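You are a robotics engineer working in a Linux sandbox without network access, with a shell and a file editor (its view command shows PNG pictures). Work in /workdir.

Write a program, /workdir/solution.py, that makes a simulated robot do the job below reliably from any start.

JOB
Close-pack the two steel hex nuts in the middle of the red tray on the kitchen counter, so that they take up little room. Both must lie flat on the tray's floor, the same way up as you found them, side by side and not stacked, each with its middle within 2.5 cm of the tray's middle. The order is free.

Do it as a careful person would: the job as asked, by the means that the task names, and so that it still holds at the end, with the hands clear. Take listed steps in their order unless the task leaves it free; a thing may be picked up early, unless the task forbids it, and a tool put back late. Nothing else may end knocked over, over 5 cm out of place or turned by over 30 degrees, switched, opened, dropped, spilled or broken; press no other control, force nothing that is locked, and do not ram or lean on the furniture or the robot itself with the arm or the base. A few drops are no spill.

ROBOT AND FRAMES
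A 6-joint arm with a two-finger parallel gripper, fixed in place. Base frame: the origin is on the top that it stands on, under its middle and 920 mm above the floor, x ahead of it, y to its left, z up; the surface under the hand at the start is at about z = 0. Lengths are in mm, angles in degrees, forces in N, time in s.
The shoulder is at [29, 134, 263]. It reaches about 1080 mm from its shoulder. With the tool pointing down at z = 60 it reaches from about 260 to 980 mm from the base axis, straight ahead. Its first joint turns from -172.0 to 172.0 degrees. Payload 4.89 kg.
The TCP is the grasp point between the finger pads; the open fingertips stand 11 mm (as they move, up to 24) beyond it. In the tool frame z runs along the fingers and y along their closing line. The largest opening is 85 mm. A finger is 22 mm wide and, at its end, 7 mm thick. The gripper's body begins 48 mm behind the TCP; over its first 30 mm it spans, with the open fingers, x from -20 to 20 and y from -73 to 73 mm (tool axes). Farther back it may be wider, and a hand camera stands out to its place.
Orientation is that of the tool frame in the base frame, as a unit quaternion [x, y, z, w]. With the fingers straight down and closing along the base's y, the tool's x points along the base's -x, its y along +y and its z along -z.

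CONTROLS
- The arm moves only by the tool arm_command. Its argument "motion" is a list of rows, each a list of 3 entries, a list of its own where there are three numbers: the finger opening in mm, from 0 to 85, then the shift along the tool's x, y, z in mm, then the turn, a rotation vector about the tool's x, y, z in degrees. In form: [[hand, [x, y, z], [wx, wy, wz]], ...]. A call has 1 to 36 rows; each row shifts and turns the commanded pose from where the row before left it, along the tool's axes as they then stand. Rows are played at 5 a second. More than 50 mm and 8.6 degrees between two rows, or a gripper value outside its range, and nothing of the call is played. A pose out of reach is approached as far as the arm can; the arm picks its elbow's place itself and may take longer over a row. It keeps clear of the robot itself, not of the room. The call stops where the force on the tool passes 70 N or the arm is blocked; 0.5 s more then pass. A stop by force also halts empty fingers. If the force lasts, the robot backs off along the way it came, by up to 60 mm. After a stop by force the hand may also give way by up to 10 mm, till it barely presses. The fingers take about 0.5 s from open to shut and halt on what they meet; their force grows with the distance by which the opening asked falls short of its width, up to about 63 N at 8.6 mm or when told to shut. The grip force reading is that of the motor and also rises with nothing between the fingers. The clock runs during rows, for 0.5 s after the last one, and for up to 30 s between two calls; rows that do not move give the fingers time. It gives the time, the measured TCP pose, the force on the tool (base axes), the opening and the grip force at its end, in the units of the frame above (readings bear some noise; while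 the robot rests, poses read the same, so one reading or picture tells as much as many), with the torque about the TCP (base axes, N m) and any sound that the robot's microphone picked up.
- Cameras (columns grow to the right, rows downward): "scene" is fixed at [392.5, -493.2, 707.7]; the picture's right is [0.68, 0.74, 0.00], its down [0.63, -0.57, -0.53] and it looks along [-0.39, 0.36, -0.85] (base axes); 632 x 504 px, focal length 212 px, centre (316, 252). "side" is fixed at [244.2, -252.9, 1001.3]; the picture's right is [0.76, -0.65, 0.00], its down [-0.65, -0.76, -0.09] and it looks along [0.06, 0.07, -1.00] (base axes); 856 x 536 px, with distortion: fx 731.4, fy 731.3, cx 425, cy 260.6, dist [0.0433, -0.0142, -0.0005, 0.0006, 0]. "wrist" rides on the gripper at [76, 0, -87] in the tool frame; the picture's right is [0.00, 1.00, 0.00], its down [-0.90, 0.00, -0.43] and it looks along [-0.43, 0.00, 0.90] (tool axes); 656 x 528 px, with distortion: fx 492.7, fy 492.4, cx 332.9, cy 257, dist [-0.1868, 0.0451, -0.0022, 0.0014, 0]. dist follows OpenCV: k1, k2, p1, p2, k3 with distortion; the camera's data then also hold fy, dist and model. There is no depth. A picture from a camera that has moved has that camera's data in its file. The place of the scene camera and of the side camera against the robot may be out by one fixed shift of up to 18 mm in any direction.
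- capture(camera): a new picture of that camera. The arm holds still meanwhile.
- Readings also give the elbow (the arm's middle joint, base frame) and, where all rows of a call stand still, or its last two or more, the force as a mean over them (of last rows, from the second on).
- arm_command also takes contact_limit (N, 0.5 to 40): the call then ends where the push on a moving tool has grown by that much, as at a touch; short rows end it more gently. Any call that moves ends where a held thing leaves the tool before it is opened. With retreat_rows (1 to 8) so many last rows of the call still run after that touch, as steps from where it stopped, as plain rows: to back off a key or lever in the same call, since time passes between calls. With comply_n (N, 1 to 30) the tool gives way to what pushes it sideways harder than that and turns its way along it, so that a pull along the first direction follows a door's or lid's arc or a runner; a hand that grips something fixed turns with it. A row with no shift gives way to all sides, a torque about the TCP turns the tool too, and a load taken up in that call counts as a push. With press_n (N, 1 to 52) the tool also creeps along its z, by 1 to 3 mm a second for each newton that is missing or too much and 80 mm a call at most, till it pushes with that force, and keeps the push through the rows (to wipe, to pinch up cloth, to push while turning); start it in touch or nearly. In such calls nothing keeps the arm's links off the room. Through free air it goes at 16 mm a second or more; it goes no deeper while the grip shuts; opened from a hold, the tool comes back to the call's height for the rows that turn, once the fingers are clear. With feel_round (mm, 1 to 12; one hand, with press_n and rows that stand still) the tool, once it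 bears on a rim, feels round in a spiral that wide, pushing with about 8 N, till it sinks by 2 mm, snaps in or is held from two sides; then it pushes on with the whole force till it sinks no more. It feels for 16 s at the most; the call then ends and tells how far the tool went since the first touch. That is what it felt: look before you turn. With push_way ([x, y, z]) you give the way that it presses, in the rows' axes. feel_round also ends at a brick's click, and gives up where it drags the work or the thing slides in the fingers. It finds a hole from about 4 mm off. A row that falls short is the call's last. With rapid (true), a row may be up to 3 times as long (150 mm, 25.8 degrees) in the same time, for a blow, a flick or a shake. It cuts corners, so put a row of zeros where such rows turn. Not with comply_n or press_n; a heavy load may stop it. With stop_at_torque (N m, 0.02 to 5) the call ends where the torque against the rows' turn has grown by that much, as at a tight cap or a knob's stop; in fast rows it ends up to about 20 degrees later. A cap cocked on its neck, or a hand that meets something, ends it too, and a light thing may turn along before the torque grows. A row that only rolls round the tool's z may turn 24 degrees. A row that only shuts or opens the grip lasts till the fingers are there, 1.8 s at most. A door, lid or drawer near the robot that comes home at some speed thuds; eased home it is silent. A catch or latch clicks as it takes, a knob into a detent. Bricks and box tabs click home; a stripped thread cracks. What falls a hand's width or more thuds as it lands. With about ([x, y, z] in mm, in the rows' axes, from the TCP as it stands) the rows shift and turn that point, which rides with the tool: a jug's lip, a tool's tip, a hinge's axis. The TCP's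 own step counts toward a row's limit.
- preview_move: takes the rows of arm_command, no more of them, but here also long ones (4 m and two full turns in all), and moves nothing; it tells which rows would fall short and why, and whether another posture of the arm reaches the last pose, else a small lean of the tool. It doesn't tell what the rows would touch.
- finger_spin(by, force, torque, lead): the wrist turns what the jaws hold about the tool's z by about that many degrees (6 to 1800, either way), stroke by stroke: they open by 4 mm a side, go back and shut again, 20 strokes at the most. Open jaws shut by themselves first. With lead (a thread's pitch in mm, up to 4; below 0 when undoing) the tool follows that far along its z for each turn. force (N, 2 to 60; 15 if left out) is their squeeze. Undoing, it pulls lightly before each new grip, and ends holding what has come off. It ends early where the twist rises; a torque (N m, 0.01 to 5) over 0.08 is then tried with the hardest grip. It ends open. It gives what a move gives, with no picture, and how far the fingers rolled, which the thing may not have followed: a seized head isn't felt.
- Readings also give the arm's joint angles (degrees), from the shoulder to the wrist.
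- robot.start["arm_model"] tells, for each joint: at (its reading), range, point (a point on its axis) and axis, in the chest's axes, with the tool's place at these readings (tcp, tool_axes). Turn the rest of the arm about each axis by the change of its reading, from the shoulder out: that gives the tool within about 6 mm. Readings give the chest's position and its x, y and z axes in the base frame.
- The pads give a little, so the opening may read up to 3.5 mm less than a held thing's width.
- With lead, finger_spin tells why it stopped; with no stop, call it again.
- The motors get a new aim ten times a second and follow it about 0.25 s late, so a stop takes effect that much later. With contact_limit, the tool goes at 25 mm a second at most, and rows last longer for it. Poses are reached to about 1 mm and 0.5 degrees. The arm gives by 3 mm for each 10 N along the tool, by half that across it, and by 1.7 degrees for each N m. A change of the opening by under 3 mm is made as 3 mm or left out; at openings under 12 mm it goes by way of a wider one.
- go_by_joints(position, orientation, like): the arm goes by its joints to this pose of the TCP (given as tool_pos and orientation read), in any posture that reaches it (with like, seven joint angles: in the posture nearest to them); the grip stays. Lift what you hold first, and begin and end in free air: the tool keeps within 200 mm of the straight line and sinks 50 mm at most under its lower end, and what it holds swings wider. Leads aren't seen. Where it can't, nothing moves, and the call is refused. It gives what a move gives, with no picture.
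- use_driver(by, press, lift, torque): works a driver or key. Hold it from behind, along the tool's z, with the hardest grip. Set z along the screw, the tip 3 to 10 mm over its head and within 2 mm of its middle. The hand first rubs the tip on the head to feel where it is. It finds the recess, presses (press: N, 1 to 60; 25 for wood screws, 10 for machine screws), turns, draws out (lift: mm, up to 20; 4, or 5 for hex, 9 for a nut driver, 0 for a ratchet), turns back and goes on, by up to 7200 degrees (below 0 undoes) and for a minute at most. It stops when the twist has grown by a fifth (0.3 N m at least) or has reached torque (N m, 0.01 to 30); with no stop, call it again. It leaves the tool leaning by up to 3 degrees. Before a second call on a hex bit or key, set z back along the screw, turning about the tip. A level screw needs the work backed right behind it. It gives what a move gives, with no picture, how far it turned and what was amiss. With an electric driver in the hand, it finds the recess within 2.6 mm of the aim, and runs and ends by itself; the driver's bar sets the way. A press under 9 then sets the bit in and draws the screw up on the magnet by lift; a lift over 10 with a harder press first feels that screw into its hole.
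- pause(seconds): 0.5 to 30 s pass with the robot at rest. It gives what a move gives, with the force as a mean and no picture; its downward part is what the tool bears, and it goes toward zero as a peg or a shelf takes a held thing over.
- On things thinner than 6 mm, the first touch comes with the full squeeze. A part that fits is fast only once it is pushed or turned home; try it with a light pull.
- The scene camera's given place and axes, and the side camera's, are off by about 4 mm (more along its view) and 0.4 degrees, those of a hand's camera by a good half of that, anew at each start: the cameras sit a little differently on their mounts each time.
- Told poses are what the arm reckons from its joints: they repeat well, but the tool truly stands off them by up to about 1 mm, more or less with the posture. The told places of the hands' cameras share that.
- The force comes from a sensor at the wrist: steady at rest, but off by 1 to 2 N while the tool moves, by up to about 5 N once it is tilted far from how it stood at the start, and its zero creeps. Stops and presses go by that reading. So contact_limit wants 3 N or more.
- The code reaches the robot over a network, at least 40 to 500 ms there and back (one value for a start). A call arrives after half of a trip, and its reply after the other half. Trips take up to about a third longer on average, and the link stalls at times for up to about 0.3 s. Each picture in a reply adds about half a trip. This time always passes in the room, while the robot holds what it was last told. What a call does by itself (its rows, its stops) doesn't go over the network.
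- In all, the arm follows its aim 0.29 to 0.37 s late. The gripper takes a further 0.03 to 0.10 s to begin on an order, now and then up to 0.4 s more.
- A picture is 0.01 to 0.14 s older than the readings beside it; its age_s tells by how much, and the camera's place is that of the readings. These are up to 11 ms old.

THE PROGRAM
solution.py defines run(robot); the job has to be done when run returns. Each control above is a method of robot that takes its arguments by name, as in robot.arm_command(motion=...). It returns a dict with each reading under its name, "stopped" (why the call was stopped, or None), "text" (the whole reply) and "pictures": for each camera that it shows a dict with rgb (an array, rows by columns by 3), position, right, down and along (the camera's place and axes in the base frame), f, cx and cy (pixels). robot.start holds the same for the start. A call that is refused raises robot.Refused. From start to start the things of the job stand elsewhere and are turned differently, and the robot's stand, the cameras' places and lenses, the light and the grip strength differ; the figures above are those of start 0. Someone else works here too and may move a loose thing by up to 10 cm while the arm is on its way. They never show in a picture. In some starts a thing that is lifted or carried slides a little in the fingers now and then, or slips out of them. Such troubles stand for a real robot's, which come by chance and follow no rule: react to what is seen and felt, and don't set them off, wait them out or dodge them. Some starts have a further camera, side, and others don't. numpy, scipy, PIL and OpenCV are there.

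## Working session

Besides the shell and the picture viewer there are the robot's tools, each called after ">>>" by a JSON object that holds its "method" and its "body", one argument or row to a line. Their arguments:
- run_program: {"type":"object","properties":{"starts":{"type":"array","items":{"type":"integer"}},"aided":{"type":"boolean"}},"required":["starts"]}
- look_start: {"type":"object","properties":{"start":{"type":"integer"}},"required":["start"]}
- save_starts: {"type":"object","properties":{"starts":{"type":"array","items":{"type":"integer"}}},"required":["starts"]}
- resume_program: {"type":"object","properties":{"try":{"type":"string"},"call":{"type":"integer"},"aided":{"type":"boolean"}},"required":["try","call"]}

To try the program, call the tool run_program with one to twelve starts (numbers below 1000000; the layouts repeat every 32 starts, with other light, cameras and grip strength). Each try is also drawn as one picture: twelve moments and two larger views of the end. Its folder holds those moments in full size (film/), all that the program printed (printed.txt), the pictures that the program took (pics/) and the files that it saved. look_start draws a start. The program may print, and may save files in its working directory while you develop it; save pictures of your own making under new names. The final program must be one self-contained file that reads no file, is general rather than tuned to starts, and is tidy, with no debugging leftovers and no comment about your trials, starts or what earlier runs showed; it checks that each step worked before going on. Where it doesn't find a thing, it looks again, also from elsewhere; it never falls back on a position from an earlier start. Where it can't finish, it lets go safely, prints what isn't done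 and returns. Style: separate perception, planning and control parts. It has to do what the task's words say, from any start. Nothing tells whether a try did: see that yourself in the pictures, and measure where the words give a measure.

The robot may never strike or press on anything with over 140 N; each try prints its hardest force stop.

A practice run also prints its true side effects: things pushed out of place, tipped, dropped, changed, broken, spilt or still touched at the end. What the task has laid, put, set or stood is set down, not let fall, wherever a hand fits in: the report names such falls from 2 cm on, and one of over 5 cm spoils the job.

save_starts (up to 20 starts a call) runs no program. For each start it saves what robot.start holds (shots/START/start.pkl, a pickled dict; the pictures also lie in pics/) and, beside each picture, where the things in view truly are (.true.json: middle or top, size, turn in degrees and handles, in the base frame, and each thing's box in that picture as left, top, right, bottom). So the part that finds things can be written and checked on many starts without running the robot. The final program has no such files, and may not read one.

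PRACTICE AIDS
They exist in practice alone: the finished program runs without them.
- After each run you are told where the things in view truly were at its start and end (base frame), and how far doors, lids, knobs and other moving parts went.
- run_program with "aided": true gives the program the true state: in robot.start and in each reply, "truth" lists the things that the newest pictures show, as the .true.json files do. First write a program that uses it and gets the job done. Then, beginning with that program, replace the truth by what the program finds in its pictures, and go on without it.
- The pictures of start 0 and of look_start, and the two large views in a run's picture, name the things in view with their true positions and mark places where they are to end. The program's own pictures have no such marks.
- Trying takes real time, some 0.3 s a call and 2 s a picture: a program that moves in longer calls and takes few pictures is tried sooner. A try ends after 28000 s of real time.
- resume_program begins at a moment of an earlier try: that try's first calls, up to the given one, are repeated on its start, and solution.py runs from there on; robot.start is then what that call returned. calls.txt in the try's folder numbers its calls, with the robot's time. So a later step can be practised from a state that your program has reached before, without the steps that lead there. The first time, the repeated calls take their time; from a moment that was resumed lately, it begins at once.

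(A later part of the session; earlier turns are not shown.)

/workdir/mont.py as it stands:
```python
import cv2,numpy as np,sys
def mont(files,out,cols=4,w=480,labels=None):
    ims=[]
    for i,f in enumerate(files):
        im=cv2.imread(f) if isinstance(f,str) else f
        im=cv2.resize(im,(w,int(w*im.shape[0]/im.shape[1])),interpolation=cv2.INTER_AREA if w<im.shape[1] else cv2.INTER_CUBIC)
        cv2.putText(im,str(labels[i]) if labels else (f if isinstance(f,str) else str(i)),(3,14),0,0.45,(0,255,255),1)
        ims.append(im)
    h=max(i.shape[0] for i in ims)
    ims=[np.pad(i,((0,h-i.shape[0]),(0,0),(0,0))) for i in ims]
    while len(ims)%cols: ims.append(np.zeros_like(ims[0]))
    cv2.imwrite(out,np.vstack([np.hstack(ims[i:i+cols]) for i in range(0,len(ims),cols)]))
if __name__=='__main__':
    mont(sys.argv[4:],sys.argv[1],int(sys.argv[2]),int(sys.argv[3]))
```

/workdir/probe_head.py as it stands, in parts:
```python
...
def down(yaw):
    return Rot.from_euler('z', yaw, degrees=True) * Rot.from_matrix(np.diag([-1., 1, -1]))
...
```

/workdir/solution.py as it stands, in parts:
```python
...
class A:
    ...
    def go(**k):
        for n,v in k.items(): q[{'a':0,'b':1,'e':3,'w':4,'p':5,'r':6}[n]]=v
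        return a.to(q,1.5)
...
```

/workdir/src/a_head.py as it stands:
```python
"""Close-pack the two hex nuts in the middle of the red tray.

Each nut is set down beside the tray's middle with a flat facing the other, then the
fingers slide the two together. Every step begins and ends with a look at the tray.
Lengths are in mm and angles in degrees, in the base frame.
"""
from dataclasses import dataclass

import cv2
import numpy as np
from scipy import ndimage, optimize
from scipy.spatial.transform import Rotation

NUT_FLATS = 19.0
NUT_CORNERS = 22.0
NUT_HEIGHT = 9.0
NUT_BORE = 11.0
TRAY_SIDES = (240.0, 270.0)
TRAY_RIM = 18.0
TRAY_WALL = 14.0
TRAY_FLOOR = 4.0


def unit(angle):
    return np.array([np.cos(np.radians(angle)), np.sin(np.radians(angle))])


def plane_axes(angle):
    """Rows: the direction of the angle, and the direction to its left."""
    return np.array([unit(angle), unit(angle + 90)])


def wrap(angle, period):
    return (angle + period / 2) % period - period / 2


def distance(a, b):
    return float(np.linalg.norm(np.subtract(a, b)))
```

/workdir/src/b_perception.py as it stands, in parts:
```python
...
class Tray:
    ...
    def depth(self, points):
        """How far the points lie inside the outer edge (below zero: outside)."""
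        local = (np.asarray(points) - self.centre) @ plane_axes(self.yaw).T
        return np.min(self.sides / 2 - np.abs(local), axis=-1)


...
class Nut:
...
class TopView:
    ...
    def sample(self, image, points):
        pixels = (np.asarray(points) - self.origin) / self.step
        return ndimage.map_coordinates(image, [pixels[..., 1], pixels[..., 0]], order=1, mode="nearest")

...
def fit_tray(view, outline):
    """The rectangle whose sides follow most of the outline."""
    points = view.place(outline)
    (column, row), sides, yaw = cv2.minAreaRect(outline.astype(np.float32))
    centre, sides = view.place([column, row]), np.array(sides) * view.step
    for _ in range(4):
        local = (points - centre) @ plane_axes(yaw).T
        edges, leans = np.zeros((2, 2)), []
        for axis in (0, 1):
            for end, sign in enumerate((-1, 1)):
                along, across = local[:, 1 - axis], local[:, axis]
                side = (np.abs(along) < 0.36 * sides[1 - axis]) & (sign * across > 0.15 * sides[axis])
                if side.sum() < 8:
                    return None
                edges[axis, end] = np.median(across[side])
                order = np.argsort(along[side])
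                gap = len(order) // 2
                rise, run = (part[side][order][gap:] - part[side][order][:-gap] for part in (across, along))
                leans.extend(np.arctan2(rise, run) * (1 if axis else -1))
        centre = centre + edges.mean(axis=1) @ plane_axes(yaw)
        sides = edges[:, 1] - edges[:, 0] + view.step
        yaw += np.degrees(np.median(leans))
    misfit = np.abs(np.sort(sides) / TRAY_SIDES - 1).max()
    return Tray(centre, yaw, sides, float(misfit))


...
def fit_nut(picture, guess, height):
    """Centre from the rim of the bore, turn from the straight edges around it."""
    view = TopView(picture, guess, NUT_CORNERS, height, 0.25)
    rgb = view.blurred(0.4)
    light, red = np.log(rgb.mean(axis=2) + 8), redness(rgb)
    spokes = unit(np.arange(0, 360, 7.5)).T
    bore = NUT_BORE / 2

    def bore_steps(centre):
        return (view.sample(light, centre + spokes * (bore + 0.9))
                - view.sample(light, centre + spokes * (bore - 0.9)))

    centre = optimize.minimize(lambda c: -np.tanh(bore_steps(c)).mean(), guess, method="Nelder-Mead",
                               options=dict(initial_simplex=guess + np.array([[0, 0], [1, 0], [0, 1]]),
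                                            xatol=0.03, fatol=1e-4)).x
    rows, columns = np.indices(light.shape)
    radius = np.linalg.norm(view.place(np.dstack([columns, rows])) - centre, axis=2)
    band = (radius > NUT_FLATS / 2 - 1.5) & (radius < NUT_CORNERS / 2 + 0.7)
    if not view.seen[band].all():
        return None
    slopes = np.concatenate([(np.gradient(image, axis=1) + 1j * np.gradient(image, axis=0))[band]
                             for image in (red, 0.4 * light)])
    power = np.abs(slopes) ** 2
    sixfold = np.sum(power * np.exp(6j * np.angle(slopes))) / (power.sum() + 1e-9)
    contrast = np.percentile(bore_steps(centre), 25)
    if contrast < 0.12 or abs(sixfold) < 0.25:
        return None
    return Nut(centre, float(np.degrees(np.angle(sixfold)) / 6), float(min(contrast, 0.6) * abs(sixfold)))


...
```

View /workdir/start0/pics/000_scene.png

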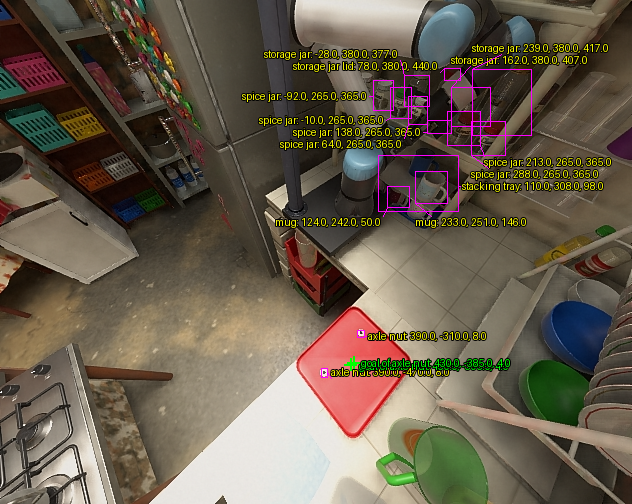

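```bash
cd /workdir; python3 - <<'EOF'
s=open('src/b_perception.py').read()
s=s.replace('''    misfit = np.abs(np.sort(sides) / TRAY_SIDES - 1).max()
    return Tray(centre, yaw, sides, float(misfit))
''','''    beyond = centre + np.vstack([np.diag(sides / 2 + 5), -np.diag(sides / 2 + 5)]) @ plane_axes(yaw)
    cut_off = view.sample(view.seen.astype(float), beyond).min() < 0.5
    misfit = np.abs(np.sort(sides) / TRAY_SIDES - 1).max() + 0.1 * cut_off
    return Tray(centre, yaw, sides, float(misfit))
''')
s=s.replace('''    if contrast < 0.12 or abs(sixfold) < 0.25:
        return None
    return Nut(centre, float(np.degrees(np.angle(sixfold)) / 6), float(min(contrast, 0.6) * abs(sixfold)))
''','''    score = float(min(contrast, 0.6) * abs(sixfold))
    return Nut(centre, float(np.degrees(np.angle(sixfold)) / 6), score) if score > 0.13 else None
''')
open('src/b_perception.py','w').write(s)
EOF
cat > src/c_planning.py <<'EOF'
# ------------------------------------------------------------------ planning

FINGER_WIDTH = 22.0
FINGER_DEPTH = 16.0  # with the link behind the pad
RELEASE_OPENING = 25.0
SLOT = 22.0  # the nuts are set down this far to either side of the middle
SURVEY_HEIGHT = 290.0
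SURVEY_BACK = 55.0  # the hand camera takes in the whole tray from this far short of its middle


@dataclass
class Grasp:
    centre: np.ndarray
    yaw: float
    opening: float
    cost: float


@dataclass
class Transfer:
    nut: Nut
    other: Nut
    target: np.ndarray


def tool_down(yaw):
    """Fingers straight down; at yaw 0 they close along the base's y."""
    return Rotation.from_euler("z", yaw, degrees=True) * Rotation.from_rotvec([0, np.pi, 0])


def tip_reach(opening):
    """How far the fingertips stand beyond the TCP; they swing on 57 mm links."""
    return np.sqrt(57.0 ** 2 - ((opening - 12) / 2) ** 2) - 32.7


def swing_route(start, goal, axis):
    """Way points that keep to the goal's height and to its distance from the first joint's axis."""
    first, last = (np.degrees(np.arctan2(p[1] - axis[1], p[0] - axis[0])) for p in (start, goal))
    radius = distance(goal[:2], axis)
    bearings = np.linspace(first, last, int(abs(last - first) // 10) + 2)[1:]
    return [np.array([*(axis + radius * unit(bearing)), goal[2]]) for bearing in bearings]


def room_for_hand(centre, yaw, opening, other, tray):
    """The least gap between the lowered fingers and the other nut or the tray's wall."""
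    half = np.array([FINGER_WIDTH / 2, opening / 2 + FINGER_DEPTH])
    axes = plane_axes(yaw)
    to_nut = np.linalg.norm(np.maximum(np.abs(axes @ (other.centre - centre)) - half, 0)) - NUT_CORNERS / 2
    depths = tray.depth(centre + (half * [[1, 1], [1, -1], [-1, 1], [-1, -1]]) @ axes)
    to_wall = depths.min() - TRAY_WALL if tray.depth(centre) > 0 else -depths.max()
    return min(to_nut, to_wall)


def plan_grasp(nut, other, tray):
    """A grip across two flats; narrower, askew or off centre only where room is short."""
    grasps = []
    for turn, skew, aside, opening in product((0, -60, 60), (0, -12, 12, -22, 22), (0, -5, 5), (40, 32, 27)):
        yaw = wrap(nut.yaw - 90, 60) + turn + skew
        centre = nut.centre + aside * unit(yaw)
        room = room_for_hand(centre, yaw, opening, other, tray)
        if room > -2 and abs(yaw) <= 90:
            cost = 2 * max(0, 5 - room) + abs(yaw) / 30 + abs(skew) / 4 + abs(aside) / 3 + (40 - opening) / 6
            grasps.append(Grasp(centre, yaw, opening, cost))
    return min(grasps, key=lambda grasp: grasp.cost, default=None)


def pack_yaw(tray):
    """The hand's yaw for setting down and closing up: square to the tray."""
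    return wrap(tray.yaw, 90)


def pack_place(nut, tray):
    """The nut's place from the tray's middle: across and along the row that the pair is to form."""
    return plane_axes(pack_yaw(tray)) @ (nut.centre - tray.centre)


def in_row(nut, tray):
    across, along = pack_place(nut, tray)
    return abs(across) < 6 and abs(along) < SLOT + 7 and abs(wrap(nut.yaw - 90 - pack_yaw(tray), 60)) < 10


def lined_up(nuts, tray):
    first, second = (pack_place(nut, tray) for nut in nuts)
    return all(in_row(nut, tray) for nut in nuts) and abs(first[0] - second[0]) < 2.5


def packed(nuts, tray):
    """Flat against flat, one on either side of the tray's middle."""
    first, second = (nut.centre for nut in nuts)
    return (lined_up(nuts, tray) and abs(distance(first, second) - NUT_FLATS) < 1.8
            and distance((first + second) / 2, tray.centre) < 8)


def plan_transfer(nuts, tray):
    """Which nut goes where next: opposite one that is in place, else to a slot, else out of the way."""
    def in_slot(nut):
        return in_row(nut, tray) and abs(pack_place(nut, tray)[1]) > SLOT - 5

    yaw, options = pack_yaw(tray), []
    for nut, other in (nuts, nuts[::-1]):
        grasp = plan_grasp(nut, other, tray)
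        if grasp is None:
            continue
        across, along = pack_place(other, tray)
        places = [(2000, (0, -3 * SLOT)), (2000, (0, 3 * SLOT))]
        if in_slot(other):
            places.append((0, (across, -np.sign(along) * SLOT)))
        elif not in_slot(nut):
            places += [(1000, (0, -SLOT)), (1000, (0, SLOT))]
        for rank, place in places:
            target = tray.centre + np.array(place) @ plane_axes(yaw)
            way = distance(nut.centre, target)
            if room_for_hand(target, yaw, RELEASE_OPENING, other, tray) > -1 and (rank < 2000 or way > SLOT):
                options.append((rank + way + 10 * grasp.cost, Transfer(nut, other, target)))
    return min(options, key=lambda option: option[0])[1] if options else None


def carry_route(start, target, other):
    """Way points that never take the held nut over the other one."""
    way = target - start
    share = np.clip((other.centre - start) @ way / max(way @ way, 1e-6), 0, 1)
    left = np.array([-way[1], way[0]]) / max(np.linalg.norm(way), 1e-6)
    offset = (start - other.centre) @ left
    if 0 < share < 1 and abs(offset) < 30:
        return [other.centre + left * np.copysign(45, offset), target]
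    return [target]


EOF
cat > src/d_control.py <<'EOF'
# ------------------------------------------------------------------- control

class Setback(Exception):
    """A step didn't work out; the job goes on from a fresh look."""


class Stuck(Exception):
    """The job can't be finished."""


class Arm:
    """Moves in the base frame, on top of the robot's rows in the tool frame."""

    TOUCH = 4.0

    def __init__(self, robot):
        self.robot = robot
        self.reading = robot.start
        self.opening = float(np.clip(robot.start["gripper_width"], 0, 85))
        self.camera_shift = np.zeros(3)  # correction of the hand camera's place, in the tool frame
        self.axis = (np.array(robot.start["chest position"]) + robot.start["arm_model"]["point"][0])[:2]

    @property
    def position(self):
        return np.array(self.reading["tool_pos"], float)

    @property
    def rotation(self):
        return Rotation.from_quat(self.reading["orientation"])

    @property
    def width(self):
        return self.reading["gripper_width"]

    def look(self):
        picture = self.robot.capture(camera="wrist")["pictures"]["wrist"]
        return dict(picture, position=picture["position"] + self.rotation.apply(self.camera_shift))

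    def play(self, rows, **limits):
        """Play the rows; true if none of them was cut short."""
        for first in range(0, len(rows), 36):
            self.reading = self.robot.arm_command(motion=rows[first:first + 36], **limits)
            if self.reading["stopped"]:
                return False
        return True

    def rows_through(self, points, rotation, step):
        rows, here, turned = [], self.position, self.rotation
        for point in points:
            shift, turn = np.asarray(point) - here, (turned.inv() * rotation).as_rotvec()
            count = int(max(1, np.ceil(np.linalg.norm(shift) / step), np.ceil(np.degrees(np.linalg.norm(turn)) / 8)))
            for done in range(count):
                axes = turned * Rotation.from_rotvec(turn * done / count)
                rows.append([self.opening, axes.inv().apply(shift / count).tolist(), np.degrees(turn / count).tolist()])
            here, turned = np.asarray(point), rotation
        return rows

    def still(self, opening):
        return [float(opening), [0, 0, 0], [0, 0, 0]]

    def move(self, points, yaw=None, step=30.0, within=4.0):
        """Go through the points in free air and make sure of arriving at the last."""
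        rotation = self.rotation if yaw is None else tool_down(yaw)
        for _ in range(3):
            if not self.play(self.rows_through(points, rotation, step) + [self.still(self.opening)]):
                raise Setback(f"a move was cut short ({self.reading['stopped']})")
            miss = distance(self.position, points[-1])
            if miss < within or miss > 15:
                break
            points = points[-1:]
        if miss > 4:
            raise Setback("the hand didn't get where it was sent")

    def rise(self, height, step=15.0, within=4.0):
        self.move([[*self.position[:2], height]], step=step, within=within)

    def lower(self, point, yaw):
        """Go gently down to the point; true if the hand touched something on the way."""
        return not self.play(self.rows_through([point], tool_down(yaw), 2.0), contact_limit=self.TOUCH)

    def grip(self, *openings):
        self.opening = float(openings[-1])
        self.play([self.still(opening) for opening in (*openings, self.opening)])


class Job:
    """Look, do one step, and look again, till the nuts are seen to be packed."""

    ROUNDS = 16
    HOVER = 76.0
    TIP_GAP = 1.5  # between the fingertips and the floor while the fingers work
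    LIFT = 13.0
    SQUEEZE = 14.0
    VIEWPOINTS = ((0, 0, 0), (0, 0, 0), (-30, 0, 40), (0, -70, 20), (0, 70, 20), (-80, 0, 0), (30, 0, 40))

    def __init__(self, robot):
        self.robot = robot
        self.arm = Arm(robot)
        self.floor = TRAY_FLOOR
        self.floor_felt = False
        self.calibrated = False
        self.aim = None

    @property
    def nut_top(self):
        return self.floor + NUT_HEIGHT

    def run(self):
        self.aim = self.locate_tray(self.robot.start["pictures"])
        for _ in range(self.ROUNDS):
            try:
                tray, nuts = self.survey()
                if packed(nuts, tray):
                    return tray, nuts
                if not self.calibrated:
                    self.calibrate(min(nuts, key=lambda nut: distance(nut.centre, self.arm.axis)))
                elif lined_up(nuts, tray):
                    self.close_up(tray)
                else:
                    self.transfer(plan_transfer(nuts, tray), tray)
            except Setback as setback:
                print(f"Looking again: {setback}.")
            self.withdraw()
        raise Stuck("the nuts are still not packed after repeated tries")

    # Finding things

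    def locate_tray(self, pictures=None):
        """The tray's rough place by the fixed cameras, or None."""
        names = [name for name in self.robot.start["pictures"] if name != "wrist"]
        pictures = pictures or {name: self.robot.capture(camera=name)["pictures"][name] for name in names}
        trays = [tray for name in names for tray in find_trays(pictures[name], (0, 0), 1000, 4.0)
                 if tray.misfit < 0.15 and 300 < distance(tray.centre, self.arm.axis) < 850]
        return min(trays, key=lambda tray: tray.misfit).centre if trays else None

    def view_from(self, point):
        self.arm.opening = 85.0
        self.arm.move(swing_route(self.arm.position, point, self.arm.axis), yaw=0, within=6)
        return self.arm.look()

    def search_tray(self):
        """Look for the tray all over the counter, with every camera."""
        for bearing in (-30, -55, -80, -5):
            spot = self.arm.axis + 480 * unit(bearing)
            trays = find_trays(self.view_from([*spot, SURVEY_HEIGHT]), spot, 400, 2.0)
            centre = self.locate_tray()
            if centre is not None:
                return centre
            if trays and trays[0].misfit < 0.5:
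                return trays[0].centre
        raise Stuck("the red tray can't be found")

    def survey(self):
        """The tray and both nuts as seen from above, from other viewpoints if need be."""
        for dx, dy, dz in self.VIEWPOINTS:
            if self.aim is None:
                self.aim = self.search_tray()
            picture = self.view_from([*(self.aim + [dx - SURVEY_BACK, dy]), SURVEY_HEIGHT + dz])
            trays = find_trays(picture, self.aim, 340, 1.0)
            if not trays or trays[0].misfit > 0.5:
                self.aim = self.locate_tray()
                continue
            tray = trays[0]
            self.aim = tray.centre
            nuts = [nut for nut in find_nuts(picture, tray.centre, 250, self.nut_top)
                    if tray.depth(nut.centre) > 0 or nut.score > 0.3]
            if tray.misfit < 0.08 and len(nuts) >= 2:
                return tray, nuts[:2]
        raise Stuck("the tray with two flat-lying nuts can't be made out")

    def nuts_near(self, place, radius, top):
        nuts = find_nuts(self.arm.look(), place, radius + NUT_CORNERS, top)
        return sorted((nut for nut in nuts if distance(nut.centre, place) < radius),
                      key=lambda nut: distance(nut.centre, place))

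    def sight(self, nut, yaw, slack):
        """Hover over the nut and measure it from near by."""
        self.arm.opening = 40.0
        self.arm.move([[*nut.centre, self.floor + self.HOVER]], yaw)
        near = self.nuts_near(nut.centre, slack, self.nut_top)
        if not near:
            raise Setback("a nut is no longer where it was")
        return near[0]

    def calibrate(self, nut):
        """The camera's mounting error turns with the hand, while the nut stays where it is."""
        yaws = (-35, 0, 35)
        seen = np.concatenate([self.sight(nut, yaw, 15).centre for yaw in yaws])
        model = np.vstack([np.hstack([np.eye(2), plane_axes(yaw).T]) for yaw in yaws])
        solution = np.linalg.lstsq(model, seen, rcond=None)[0]
        if np.abs(model @ solution - seen).max() > 1.0 or np.linalg.norm(solution[2:]) > 12:
            raise Setback("the views of a nut don't agree")
        self.arm.camera_shift -= tool_down(0).inv().apply([*solution[2:], 0])
        self.calibrated = True

    # Handling

    def holding(self):
        return abs(self.arm.width - NUT_FLATS) < 2.5

    def transfer(self, plan, tray):
        if plan is None:
            raise Stuck("there is no room to take hold of a nut")
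        yaw = plan_grasp(plan.nut, plan.other, tray).yaw
        nut = self.sight(plan.nut, yaw, 6)
        grasp = plan_grasp(nut, plan.other, tray)
        if grasp is None:
            raise Setback("there is no room beside the nut")
        in_tray = tray.depth(nut.centre) > 0
        self.pick(nut, grasp, in_tray)
        height = self.floor + tip_reach(NUT_FLATS) + self.TIP_GAP + self.LIFT
        if not in_tray:
            height += TRAY_RIM - self.LIFT
        self.arm.rise(height, step=8)
        route = carry_route(self.arm.position[:2], plan.target, plan.other)
        self.arm.move([[*point, height] for point in route], pack_yaw(tray), step=15)
        self.place(plan.target, pack_yaw(tray), tray)

    def pick(self, nut, grasp, in_tray):
        """Feel for the surface with the fingers astride the nut, then close just above it."""
        arm, reach = self.arm, tip_reach(grasp.opening)
        expected = self.floor - (0 if in_tray else TRAY_FLOOR)
        arm.opening = float(grasp.opening)
        arm.move([[*grasp.centre, self.floor + reach + TRAY_RIM]], grasp.yaw, step=15, within=1.5)
        if not arm.lower([*grasp.centre, expected + reach - 8], grasp.yaw):
            raise Setback("the fingers found no surface beside the nut")
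        surface = arm.position[2] - reach
        if surface > expected + (2.5 if self.floor_felt else 5.0):
            raise Setback("a finger met something above the floor")
        if in_tray:
            self.floor, self.floor_felt = surface, True
        arm.rise(surface + tip_reach(NUT_FLATS) + self.TIP_GAP, within=0.8)
        if not self.nuts_near(nut.centre, 5, surface + NUT_HEIGHT):
            raise Setback("the nut isn't between the fingers")
        arm.grip(NUT_CORNERS + 3, NUT_CORNERS - 2, self.SQUEEZE, self.SQUEEZE)
        if not self.holding():
            arm.grip(grasp.opening)
            raise Setback("the fingers didn't close on the nut's flats")

    def place(self, target, yaw, tray):
        """Allow for where the nut sits in the fingers, lower it till it touches, and let go."""
        arm = self.arm
        if not self.holding():
            raise Setback("the nut slipped out of the fingers")
        here = arm.position
        rest = self.floor + tip_reach(NUT_FLATS) + self.TIP_GAP
        held = self.nuts_near(here[:2], 12, self.nut_top + here[2] - rest)
        if held:
            target = target - unit(yaw) * ((held[0].centre - here[:2]) @ unit(yaw))
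            arm.move([[*target, here[2]]], yaw, within=0.8)
        self.set_down(target, yaw)

    def set_down(self, spot, yaw):
        arm = self.arm
        rest = self.floor + tip_reach(NUT_FLATS) + self.TIP_GAP
        arm.lower([*spot, rest - 8], yaw)
        if self.holding() and arm.position[2] > rest + NUT_HEIGHT - 1.5:
            raise Setback("the nut met something above the floor")
        arm.grip(RELEASE_OPENING)

    def close_up(self, tray):
        """Slide the nuts together between the fingers, which rise as their tips swing down."""
        arm, yaw = self.arm, pack_yaw(tray)
        pair, halfway = 2 * NUT_FLATS, 2 * NUT_FLATS + 14
        arm.opening = 78.0
        arm.move([[*tray.centre, self.floor + self.HOVER]], yaw)
        nuts = self.nuts_near(tray.centre, 2 * SLOT, self.nut_top)
        if len(nuts) != 2 or not all(in_row(nut, tray) for nut in nuts):
            raise Setback("the nuts are no longer in a row")
        spot = tray.centre + unit(yaw) * np.mean([pack_place(nut, tray)[0] for nut in nuts])
        low = self.floor + tip_reach(halfway) + self.TIP_GAP
        arm.move([[*spot, low + 12]], yaw, step=15, within=1.5)
        if arm.lower([*spot, low], yaw):
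            raise Setback("a finger met something beside the nuts")
        arm.grip(*np.linspace(72, halfway, 5))
        arm.rise(self.floor + tip_reach(pair) + self.TIP_GAP, within=0.8)
        arm.grip(*np.linspace(halfway - 4, pair - 2, 4))
        width = arm.width
        arm.grip(pair + 10)
        if abs(width - pair) > 1.2:
            raise Setback(f"the pair measures {width:.1f} mm")

    def withdraw(self):
        """Leave the hand empty and well above the tray; a nut still held is set down first."""
        arm = self.arm
        if arm.opening <= self.SQUEEZE and self.holding():
            arm.lower([*arm.position[:2], self.floor + tip_reach(NUT_FLATS) - 8], self.hand_yaw())
            arm.grip(RELEASE_OPENING)
        if arm.position[2] < self.floor + self.HOVER - 5:
            arm.rise(self.floor + self.HOVER)

    def hand_yaw(self):
        closing = self.arm.rotation.apply([0, 1, 0])
        return np.degrees(np.arctan2(closing[1], closing[0])) - 90


def run(robot):
    job = Job(robot)
    try:
        tray, nuts = job.run()
    except (Stuck, Setback, robot.Refused) as reason:
        try:
            job.withdraw()
        except (Setback, robot.Refused) as further:
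            print(f"The hand could not be withdrawn: {further}.")
        print(f"Not done: the nuts are not packed in the tray's middle, because {reason}.")
        return
    offsets = " and ".join(f"{distance(nut.centre, tray.centre):.0f}" for nut in nuts)
    print(f"Done: the nuts lie flat to flat, {offsets} mm from the tray's middle.")
EOF
sed -i 's/^from dataclasses import dataclass/from dataclasses import dataclass\nfrom itertools import product/' src/a_head.py
cat > src/z_debug.py <<'EOF'


# DEBUG
_play = Arm.play
def _p(self, rows, **k):
    ok = _play(self, rows, **k); l = self.reading
    with open('trace.txt', 'a') as f:
        f.write(f"{l['t']} n{len(rows)} {l['tool_pos']} F{l['force']} w{l['gripper_width']} g{l['finger_force']} j{l['joint angles']} {l['stopped']}\n")
    return ok
Arm.play = _p
_fn = find_nuts
def find_nuts(*a):
    r = _fn(*a)
    with open('trace.txt', 'a') as f:
        f.write("  NUTS " + " ".join(f"{np.round(n.centre,1)} {n.yaw:.1f} s{n.score:.2f};" for n in r) + "\n")
    return r
_ft = find_trays
def find_trays(*a):
    r = _ft(*a)
    with open('trace.txt', 'a') as f:
        f.write("  TRAY " + " ".join(f"{np.round(n.centre,1)} {n.yaw:.1f} {np.round(n.sides)} m{n.misfit:.2f};" for n in r[:2]) + "\n")
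    return r
_cal = Job.calibrate
def _c(self, nut):
    _cal(self, nut)
    with open('trace.txt', 'a') as f: f.write(f"  CAL {np.round(self.arm.camera_shift,1)}\n")
Job.calibrate = _c
EOF
cat > mk.sh <<'EOF'
cd /workdir
cat src/a_head.py src/b_perception.py > per.py
cat src/a_head.py src/b_perception.py src/c_planning.py src/d_control.py > solution.py
[ "$1" = d ] && cat src/z_debug.py >> solution.py
python3 -c "import solution"
EOF
sh mk.sh d; wc -l solution.py
```

```text
669 solution.py
```

>>> {"method": "run_program", "body": {
  "starts": [2,10,7]
}}

```text
start 2: the program ran to its end; ended at 100 s after 63 calls; force stops 0; side effects: none; picture: runs/011_start2/film.png
truly, at the start (base frame, mm): axle nut middle [390.0, -260.0, 8.0], turned 15.0 degrees; glass tray top [430.0, -340.0, 4.0], turned 90.0 degrees; axle nut middle [390.0, -420.0, 8.0], turned 45.0 degrees; plate middle [785.0, -111.0, 359.0], turned 0.0 degrees; plate middle [785.0, -142.0, 359.0], turned 0.0 degrees; plastic bowl middle [755.0, -100.0, 159.0], turned 0.0 degrees; plate middle [785.0, -80.0, 359.0], turned 0.0 degrees; plate middle [785.0, -173.0, 359.0], turned 0.0 degrees; plate middle [785.0, -49.0, 359.0], turned 0.0 degrees; plate middle [785.0, -18.0, 359.0], turned 0.0 degrees; plate middle [785.0, 13.0, 359.0], turned 0.0 degrees; plate middle [785.0, 44.0, 359.0], turned 0.0 degrees; plastic bowl middle [755.0, 70.0, 164.0], turned 0.0 degrees; plate middle [785.0, 106.0, 359.0], turned 0.0 degrees; serving spoon middle [757.0, -358.0, 163.0], turned -113.0 degrees; juice jug middle [638.0, -390.0, 95.0], turned 60.0 degrees
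truly, at the end (base frame, mm): axle nut middle [429.0, -350.0, 8.0], turned 90.0 degrees; glass tray top [430.0, -340.0, 4.0], turned 90.0 degrees; axle nut middle [428.0, -331.0, 8.0], turned 90.0 degrees; glass tray middle [430.0, -340.0, 9.0], turned 90.0 degrees; juice jug middle [638.0, -390.0, 95.0], turned 60.0 degrees; serving spoon middle [757.0, -358.0, 163.0], turned -113.0 degrees; cleaning cloth middle [452.0, -627.0, 1.0], its own corners [[364.0, -723.0, 3.0], [559.0, -695.0, 1.0], [538.0, -538.0, 1.0], [344.0, -565.0, 1.0]], 100% lying open; clear tub middle [650.0, -570.0, 63.0], turned 20.0 degrees
Looking again: the nut isn't between the fingers.
Done: the nuts lie flat to flat, 10 and 9 mm from the tray's middle.

start 10: the program ran to its end; ended at 233 s after 141 calls; force stops 0; side effects: none; picture: runs/011_start10/film.png
truly, at the start (base frame, mm): axle nut middle [390.0, -260.0, 8.0], turned 15.0 degrees; glass tray top [430.0, -340.0, 4.0], turned 90.0 degrees; axle nut middle [390.0, -420.0, 8.0], turned 45.0 degrees; plastic bowl middle [755.0, -100.0, 159.0], turned 0.0 degrees; plate middle [785.0, -80.0, 359.0], turned 0.0 degrees; plate middle [785.0, -111.0, 359.0], turned 0.0 degrees; plate middle [785.0, -49.0, 359.0], turned 0.0 degrees; plastic bowl middle [755.0, 70.0, 164.0], turned 0.0 degrees; plate middle [785.0, -142.0, 359.0], turned 0.0 degrees; plate middle [785.0, -18.0, 359.0], turned 0.0 degrees; plate middle [785.0, -173.0, 359.0], turned 0.0 degrees; plate middle [785.0, 13.0, 359.0], turned 0.0 degrees; plate middle [785.0, 44.0, 359.0], turned 0.0 degrees; plate middle [785.0, 75.0, 359.0], turned 0.0 degrees; plate middle [785.0, 106.0, 359.0], turned 0.0 degrees; juice jug middle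 [638.0, -390.0, 95.0], turned 60.0 degrees
truly, at the end (base frame, mm): axle nut middle [425.0, -349.0, 8.0], turned 30.0 degrees; glass tray top [430.0, -340.0, 4.0], turned 90.0 degrees; axle nut middle [426.0, -330.0, 8.0], turned 30.0 degrees; glass tray middle [430.0, -340.0, 9.0], turned 90.0 degrees; juice jug middle [638.0, -390.0, 95.0], turned 60.0 degrees; serving spoon middle [757.0, -358.0, 163.0], turned -113.0 degrees; cleaning cloth middle [452.0, -627.0, 1.0], its own corners [[364.0, -723.0, 3.0], [559.0, -695.0, 1.0], [538.0, -538.0, 1.0], [344.0, -565.0, 1.0]], 100% lying open; clear tub middle [650.0, -570.0, 63.0], turned 20.0 degrees
Looking again: the nut isn't between the fingers.
Done: the nuts lie flat to flat, 10 and 10 mm from the tray's middle.

start 7: the program ran to its end; ended at 96 s after 62 calls; force stops 0; side effects: none; picture: runs/011_start7/film.png
truly, at the start (base frame, mm): axle nut middle [489.0, -260.0, 8.0], turned 15.0 degrees; glass tray top [529.0, -340.0, 4.0], turned 90.0 degrees; axle nut middle [489.0, -420.0, 8.0], turned 45.0 degrees; plastic bowl middle [854.0, 70.0, 164.0], turned 0.0 degrees; spice jar middle [386.0, 315.0, 365.0], turned 25.0 degrees; plastic bowl middle [854.0, 215.0, 154.0], turned 0.0 degrees; plate middle [884.0, 75.0, 359.0], turned 0.0 degrees; plate middle [884.0, 106.0, 359.0], turned 0.0 degrees; plate middle [884.0, 44.0, 359.0], turned 0.0 degrees; plate middle [884.0, 13.0, 359.0], turned 0.0 degrees; plate middle [884.0, -18.0, 359.0], turned 0.0 degrees; mug middle [332.0, 301.0, 146.0], turned -15.0 degrees; plastic bowl middle [854.0, -100.0, 159.0], turned 0.0 degrees; plate middle [884.0, -49.0, 359.0], turned 0.0 degrees; spice jar middle [312.0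, 315.0, 365.0], turned 23.0 degrees; plate middle [884.0, -80.0, 359.0], turned 0.0 degrees
truly, at the end (base frame, mm): axle nut middle [526.0, -350.0, 8.0], turned 90.0 degrees; glass tray top [529.0, -340.0, 4.0], turned 90.0 degrees; axle nut middle [526.0, -331.0, 8.0], turned 30.0 degrees; glass tray middle [529.0, -340.0, 9.0], turned 90.0 degrees; juice jug middle [737.0, -390.0, 95.0], turned 60.0 degrees; serving spoon middle [856.0, -358.0, 163.0], turned -113.0 degrees; cleaning cloth middle [551.0, -627.0, 1.0], its own corners [[463.0, -723.0, 3.0], [657.0, -695.0, 1.0], [637.0, -538.0, 1.0], [442.0, -565.0, 1.0]], 100% lying open; clear tub middle [749.0, -570.0, 63.0], turned 20.0 degrees
Looking again: the nut isn't between the fingers.
Done: the nuts lie flat to flat, 10 and 9 mm from the tray's middle.
```

```bash
cd /workdir; cut -c1-150 runs/011_start7/trace.txt | sed 's/ j\[[^]]*\]//' | head -50; echo; grep -n -E "NUTS|CAL|TRAY" runs/011_start10/trace.txt | cut -c1-130 | head -50
```

```text
  TRAY [ 526. -336.] 90.0 [276. 248.] m0.03; [ 123.6 -309.1] 2.9 [176. 230.] m0.36;
  TRAY [ 528. -328.] 90.0 [276. 244.] m0.02;
5.2 n17 [474.0, -327.7, 290.0] F[0.4, -0.8, -0.1] w85.1 g0.0 None
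  TRAY [ 526.5 -339.5] 90.0 [270. 240.] m0.00;
  NUTS [ 487.3 -419.4] -14.6 s0.45; [ 487. -260.] 14.8 s0.45;
8.5 n9 [486.8, -260.0, 80.5] F[0.4, -1.0, 0.3] w40.3 g0.0 None
  NUTS [ 487.7 -259.1] 15.2 s0.49;
10.6 n6 [486.8, -260.1, 80.5] F[0.3, -0.6, 0.1] w40.3 g0.0 None
  NUTS [ 487.3 -259.8] 15.0 s0.50;
12.7 n6 [486.9, -260.0, 79.8] F[0.2, -0.1, 0.5] w40.3 g0.0 None
  NUTS [ 487.5 -260.8] 15.0 s0.49;
  CAL [-1.4 -0.2  0. ]
15.4 n9 [470.8, -339.6, 290.4] F[0.4, -1.2, 0.2] w85.1 g0.0 None
  TRAY [ 527.  -339.5] 90.0 [271. 240.] m0.00;
  NUTS [ 488.3 -419.5] -14.6 s0.47; [ 488. -260.] 15.0 s0.45;
18.6 n9 [487.8, -260.4, 79.8] F[0.2, -0.3, 0.2] w40.3 g0.0 None
  NUTS [ 488.9 -260.1] 15.2 s0.50;
21.3 n9 [489.1, -260.7, 43.9] F[-0.2, -0.7, 0.1] w40.3 g0.0 None
24.3 n13 [489.2, -260.8, 26.3] F[0.2, -0.7, 0.5] w40.3 g0.3 stopped in row 12: the force on the tool ch
25.4 n2 [489.3, -260.8, 29.2] F[0.3, -0.6, 0.0] w40.3 g0.0 None
  NUTS [ 488.8 -260.1] 15.0 s0.49;
27.8 n5 [489.4, -260.8, 29.4] F[0.6, -0.4, 0.6] w18.9 g26.9 None
29.1 n3 [489.3, -261.1, 41.9] F[-0.1, -1.2, -0.1] w18.9 g26.6 None
31.1 n6 [527.1, -317.0, 43.1] F[0.4, -0.4, 0.2] w18.9 g26.9 None
  NUTS [ 526.3 -317.8] -29.8 s0.43;
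32.4 n2 [527.9, -317.5, 43.0] F[0.5, -0.2, 0.2] w18.9 g26.8 None
34.8 n11 [527.4, -317.5, 29.3] F[-0.3, -1.2, 0.9] w18.9 g27.2 stopped in row 9: the force on the tool c
36.1 n2 [527.5, -317.5, 29.3] F[-0.4, -1.1, 0.4] w25.2 g0.0 None
37.9 n5 [527.7, -317.7, 79.6] F[0.4, -1.4, -0.3] w25.2 g0.0 None
40.4 n9 [471.8, -339.8, 290.3] F[0.6, -0.9, 0.3] w85.1 g0.1 None
  TRAY [ 527.5 -340. ] 90.0 [270. 240.] m0.00;
  NUTS [ 488.5 -419.6] -14.6 s0.46; [ 525.5 -317.9] -29.6 s0.45;
43.6 n9 [487.2, -420.0, 79.5] F[0.2, -0.8, 0.6] w40.3 g0.0 None
  NUTS [ 489.  -420.2] -15.1 s0.48;
45.3 n4 [488.8, -419.5, 44.6] F[0.5, -1.3, -0.2] w40.3 g0.1 None
48.3 n14 [489.0, -419.9, 26.3] F[1.1, -0.6, 0.7] w40.7 g0.1 stopped in row 12: the force on the tool ch
49.4 n2 [489.2, -419.8, 29.2] F[0.7, -0.5, 0.0] w40.7 g0.0 None
  NUTS 
51.3 n5 [489.2, -420.0, 80.4] F[0.9, -0.5, 0.4] w40.7 g0.1 None
53.9 n9 [471.4, -339.6, 289.2] F[0.6, -0.8, 0.3] w85.1 g0.1 None
  TRAY [ 527.5 -339.5] 90.0 [270. 241.] m0.00;
  NUTS [ 488.6 -419.8] -14.4 s0.46; [ 525.6 -318.1] -29.2 s0.43;
57.0 n9 [488.4, -419.5, 79.7] F[0.6, -1.1, 0.5] w40.0 g0.1 None
  NUTS [ 488.9 -419.9] -15.1 s0.48;
58.7 n4 [488.2, -419.6, 43.8] F[0.3, -0.8, 0.2] w40.0 g0.0 None
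61.5 n13 [489.1, -420.4, 26.4] F[0.6, -1.4, 1.0] w40.0 g0.1 stopped in row 11: the force on the tool ch
62.7 n2 [489.0, -420.1, 29.2] F[-0.1, -0.5, -0.5] w40.0 g0.1 None
  NUTS [ 488.8 -420.1] -15.0 s0.46;
65.3 n5 [489.0, -420.1, 29.2] F[0.1, -0.4, 0.6] w19.2 g26.6 None
66.6 n3 [489.0, -419.9, 43.0] F[0.5, -0.3, -0.2] w19.2 g26.2 None

1:  TRAY [ 434. -350.] 90.0 [280. 248.] m0.04; [ 845.9 -687.9] 94.2 [125. 227.] m0.48;
2:  TRAY [ 434. -348.] 90.0 [276. 248.] m0.03;
4:  TRAY [ 426.5 -339.5] 90.0 [274. 244.] m0.02;
5:  NUTS [ 387.1 -420.7] -14.8 s0.47; [ 386.9 -258.7] 15.1 s0.45;
7:  NUTS [ 388.9 -259.4] 15.1 s0.48;
9:  NUTS [ 389.  -259.5] 15.1 s0.51;
11:  NUTS [ 389.4 -260.2] 14.9 s0.49;
12:  CAL [-0.6  0.4  0. ]
14:  TRAY [ 428. -339.] 90.0 [274. 244.] m0.02;
15:  NUTS [ 387.9 -258.6] 14.9 s0.45; [ 388.  -420.4] -15.0 s0.45;
17:  NUTS [ 389.8 -259.3] 14.9 s0.49;
21:  NUTS 
24:  TRAY [ 427.5 -339.5] 0.0 [244. 274.] m0.02;
25:  NUTS [ 387.8 -420.5] -15.0 s0.46; [ 395.4 -313.8] 9.0 s0.44;
27:  NUTS [ 397.4 -313.9] 8.9 s0.48;
31:  NUTS [ 398.6 -314.4] 8.9 s0.49;
35:  NUTS [ 427.9 -317.3] -29.6 s0.44;
41:  TRAY [ 427. -339.] 90.0 [274. 244.] m0.02;
42:  NUTS [ 387.8 -420.2] -14.7 s0.44; [ 425.8 -316.5] -29.5 s0.42;
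44:  NUTS [ 389.8 -419.7] -15.3 s0.48;
48:  NUTS [ 390.7 -419. ] -14.8 s0.50;
52:  NUTS [ 427.5 -359.8] -29.2 s0.44;
58:  TRAY [ 427.5 -339.5] 0.0 [244. 274.] m0.02;
59:  NUTS [ 426.1 -316.7] -29.6 s0.42; [ 423.7 -360.5] 29.9 s0.41;
61:  NUTS [ 427.2 -316.2] 30.0 s0.50; [ 424.7 -360.7] 29.6 s0.50;
70:  TRAY [ 427.5 -339. ] 90.0 [274. 245.] m0.02;
71:  NUTS [ 425.6 -329.1] 29.4 s0.42; [ 422.9 -348.4] -29.6 s0.39;
73:  NUTS [ 427.  -328.7] -29.9 s0.47; [ 424.2 -348.3] 30.0 s0.46;
77:  NUTS [ 427.7 -327.4] -29.4 s0.47; [ 424.9 -347.3] -30.0 s0.47;
81:  NUTS [ 433.  -404.4] -29.6 s0.45;
88:  TRAY [ 427.  -339.5] 90.0 [274. 244.] m0.02;
89:  NUTS [ 424.3 -405.1] 29.8 s0.43; [ 425.2 -328.3] 29.8 s0.42;
91:  NUTS [ 426.9 -328.4] 29.8 s0.49;
95:  NUTS [ 427.8 -328.4] 29.9 s0.51;
99:  NUTS [ 428.  -316.7] -29.2 s0.45;
106:  TRAY [ 427.5 -339. ] 90.0 [274. 244.] m0.02;
107:  NUTS [ 424.2 -316.1] -29.4 s0.43; [ 424.6 -405.1] -29.6 s0.43;
109:  NUTS [ 425.5 -404.3] 29.7 s0.48;
113:  NUTS [ 427.  -404.4] -29.8 s0.51;
117:  NUTS [ 426.1 -359.9] -29.5 s0.43;
124:  TRAY [ 427.5 -339.5] 90.0 [274. 243.] m0.01;
125:  NUTS [ 421.3 -360.6] 30.0 s0.43; [ 424.1 -316.2] -29.9 s0.43;
127:  NUTS [ 422.4 -360.4] -29.8 s0.48;
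131:  NUTS [ 423.1 -361.6] -29.9 s0.48;
135:  NUTS [ 423.4 -360.5] -29.6 s0.43;
142:  TRAY [ 428.  -339.5] 90.0 [275. 244.] m0.02;
143:  NUTS [ 423.5 -361.5] -29.5 s0.44; [ 424.2 -316.5] -28.9 s0.42;
145:  NUTS [ 425.3 -315.9] -29.8 s0.50; [ 424.7 -361.7] -29.8 s0.49;
154:  TRAY [ 427.5 -339. ] 90.0 [274. 244.] m0.02;
155:  NUTS [ 423.9 -329.2] -30.0 s0.43; [ 423.5 -348.6] -29.9 s0.42;
```

```bash
cd /workdir; ls runs/011_start7/pics | grep png | tr '\n' ' '; sed -n 28,36p runs/011_start7/calls.txt | cut -c1-150; cat runs/011_start7/pics/031_wrist.json 2>/dev/null | head -30; grep -n "NUTS $" runs/011_start2/trace.txt
```

```text
000_scene.png 000_side.png 000_wrist.png 003_wrist.png 005_wrist.png 008_wrist.png 010_wrist.png 012_wrist.png 015_wrist.png 020_wrist.png 025_wrist.png 032_wrist.png 035_wrist.png 040_wrist.png 043_wrist.png 046_wrist.png 051_wrist.png 056_wrist.png 063_wrist.png 066_wrist.png 077_wrist.png 28 43.7 s capture
29 45.3 s arm_command
30 48.3 s arm_command
31 49.4 s arm_command
32 49.5 s capture
33 51.3 s arm_command
34 53.9 s arm_command
35 53.9 s capture
36 57.0 s arm_command
21:  NUTS 
```

```bash
cd /workdir; cat > ld.py <<'EOF'
import json,cv2,numpy as np
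def load(f):
    p=json.load(open(f.replace('.png','.json')))
    p={k:(np.array(v) if isinstance(v,list) else v) for k,v in p.items()}
    p['rgb']=cv2.imread(f)[:,:,::-1].copy(); return p
EOF
cat runs/011_start7/pics/040_wrist.json | tr -d '\n ' ; ls runs/011_start2/pics | grep png | tr '\n' ' '; python3 mont.py m1.png 3 640 runs/011_start7/pics/040_wrist.png runs/011_start7/pics/051_wrist.png runs/011_start2/pics/020_wrist.png
```

```text
{"position":[435.9,-367.0,116.1],"right":[0.7078,0.7064,-0.0007],"down":[0.6383,-0.6391,0.4291],"along":[0.3027,-0.3042,-0.9033],"f":492.7,"cx":332.9,"cy":257.0,"fy":492.4,"dist":[-0.1868,0.0451,-0.0022,0.0014,0],"model":"radial","age_s":0.033}000_scene.png 000_side.png 000_wrist.png 002_wrist.png 005_wrist.png 007_wrist.png 009_wrist.png 012_wrist.png 014_wrist.png 019_wrist.png 023_wrist.png 026_wrist.png 031_wrist.png 036_wrist.png 043_wrist.png 046_wrist.png 051_wrist.png 056_wrist.png 063_wrist.png 066_wrist.png 078_wrist.png [ WARN:0@0.109] global loadsave.cpp:275 findDecoder imread_('runs/011_start2/pics/020_wrist.png'): can't open/read file: check file path/integrity
Traceback (most recent call last):
  File "/workdir/mont.py", line 14, in <module>
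    mont(sys.argv[4:],sys.argv[1],int(sys.argv[2]),int(sys.argv[3]))
    ~~~~^^^^^^^^^^^^^^^^^^^^^^^^^^^^^^^^^^^^^^^^^^^^^^^^^^^^^^^^^^^^
  File "/workdir/mont.py", line 6, in mont
    im=cv2.resize(im,(w,int(w*im.shape[0]/im.shape[1])),interpolation=cv2.INTER_AREA if w<im.shape[1] else cv2.INTER_CUBIC)
                              ^^^^^^^^
AttributeError: 'NoneType' object has no attribute 'shape'
```

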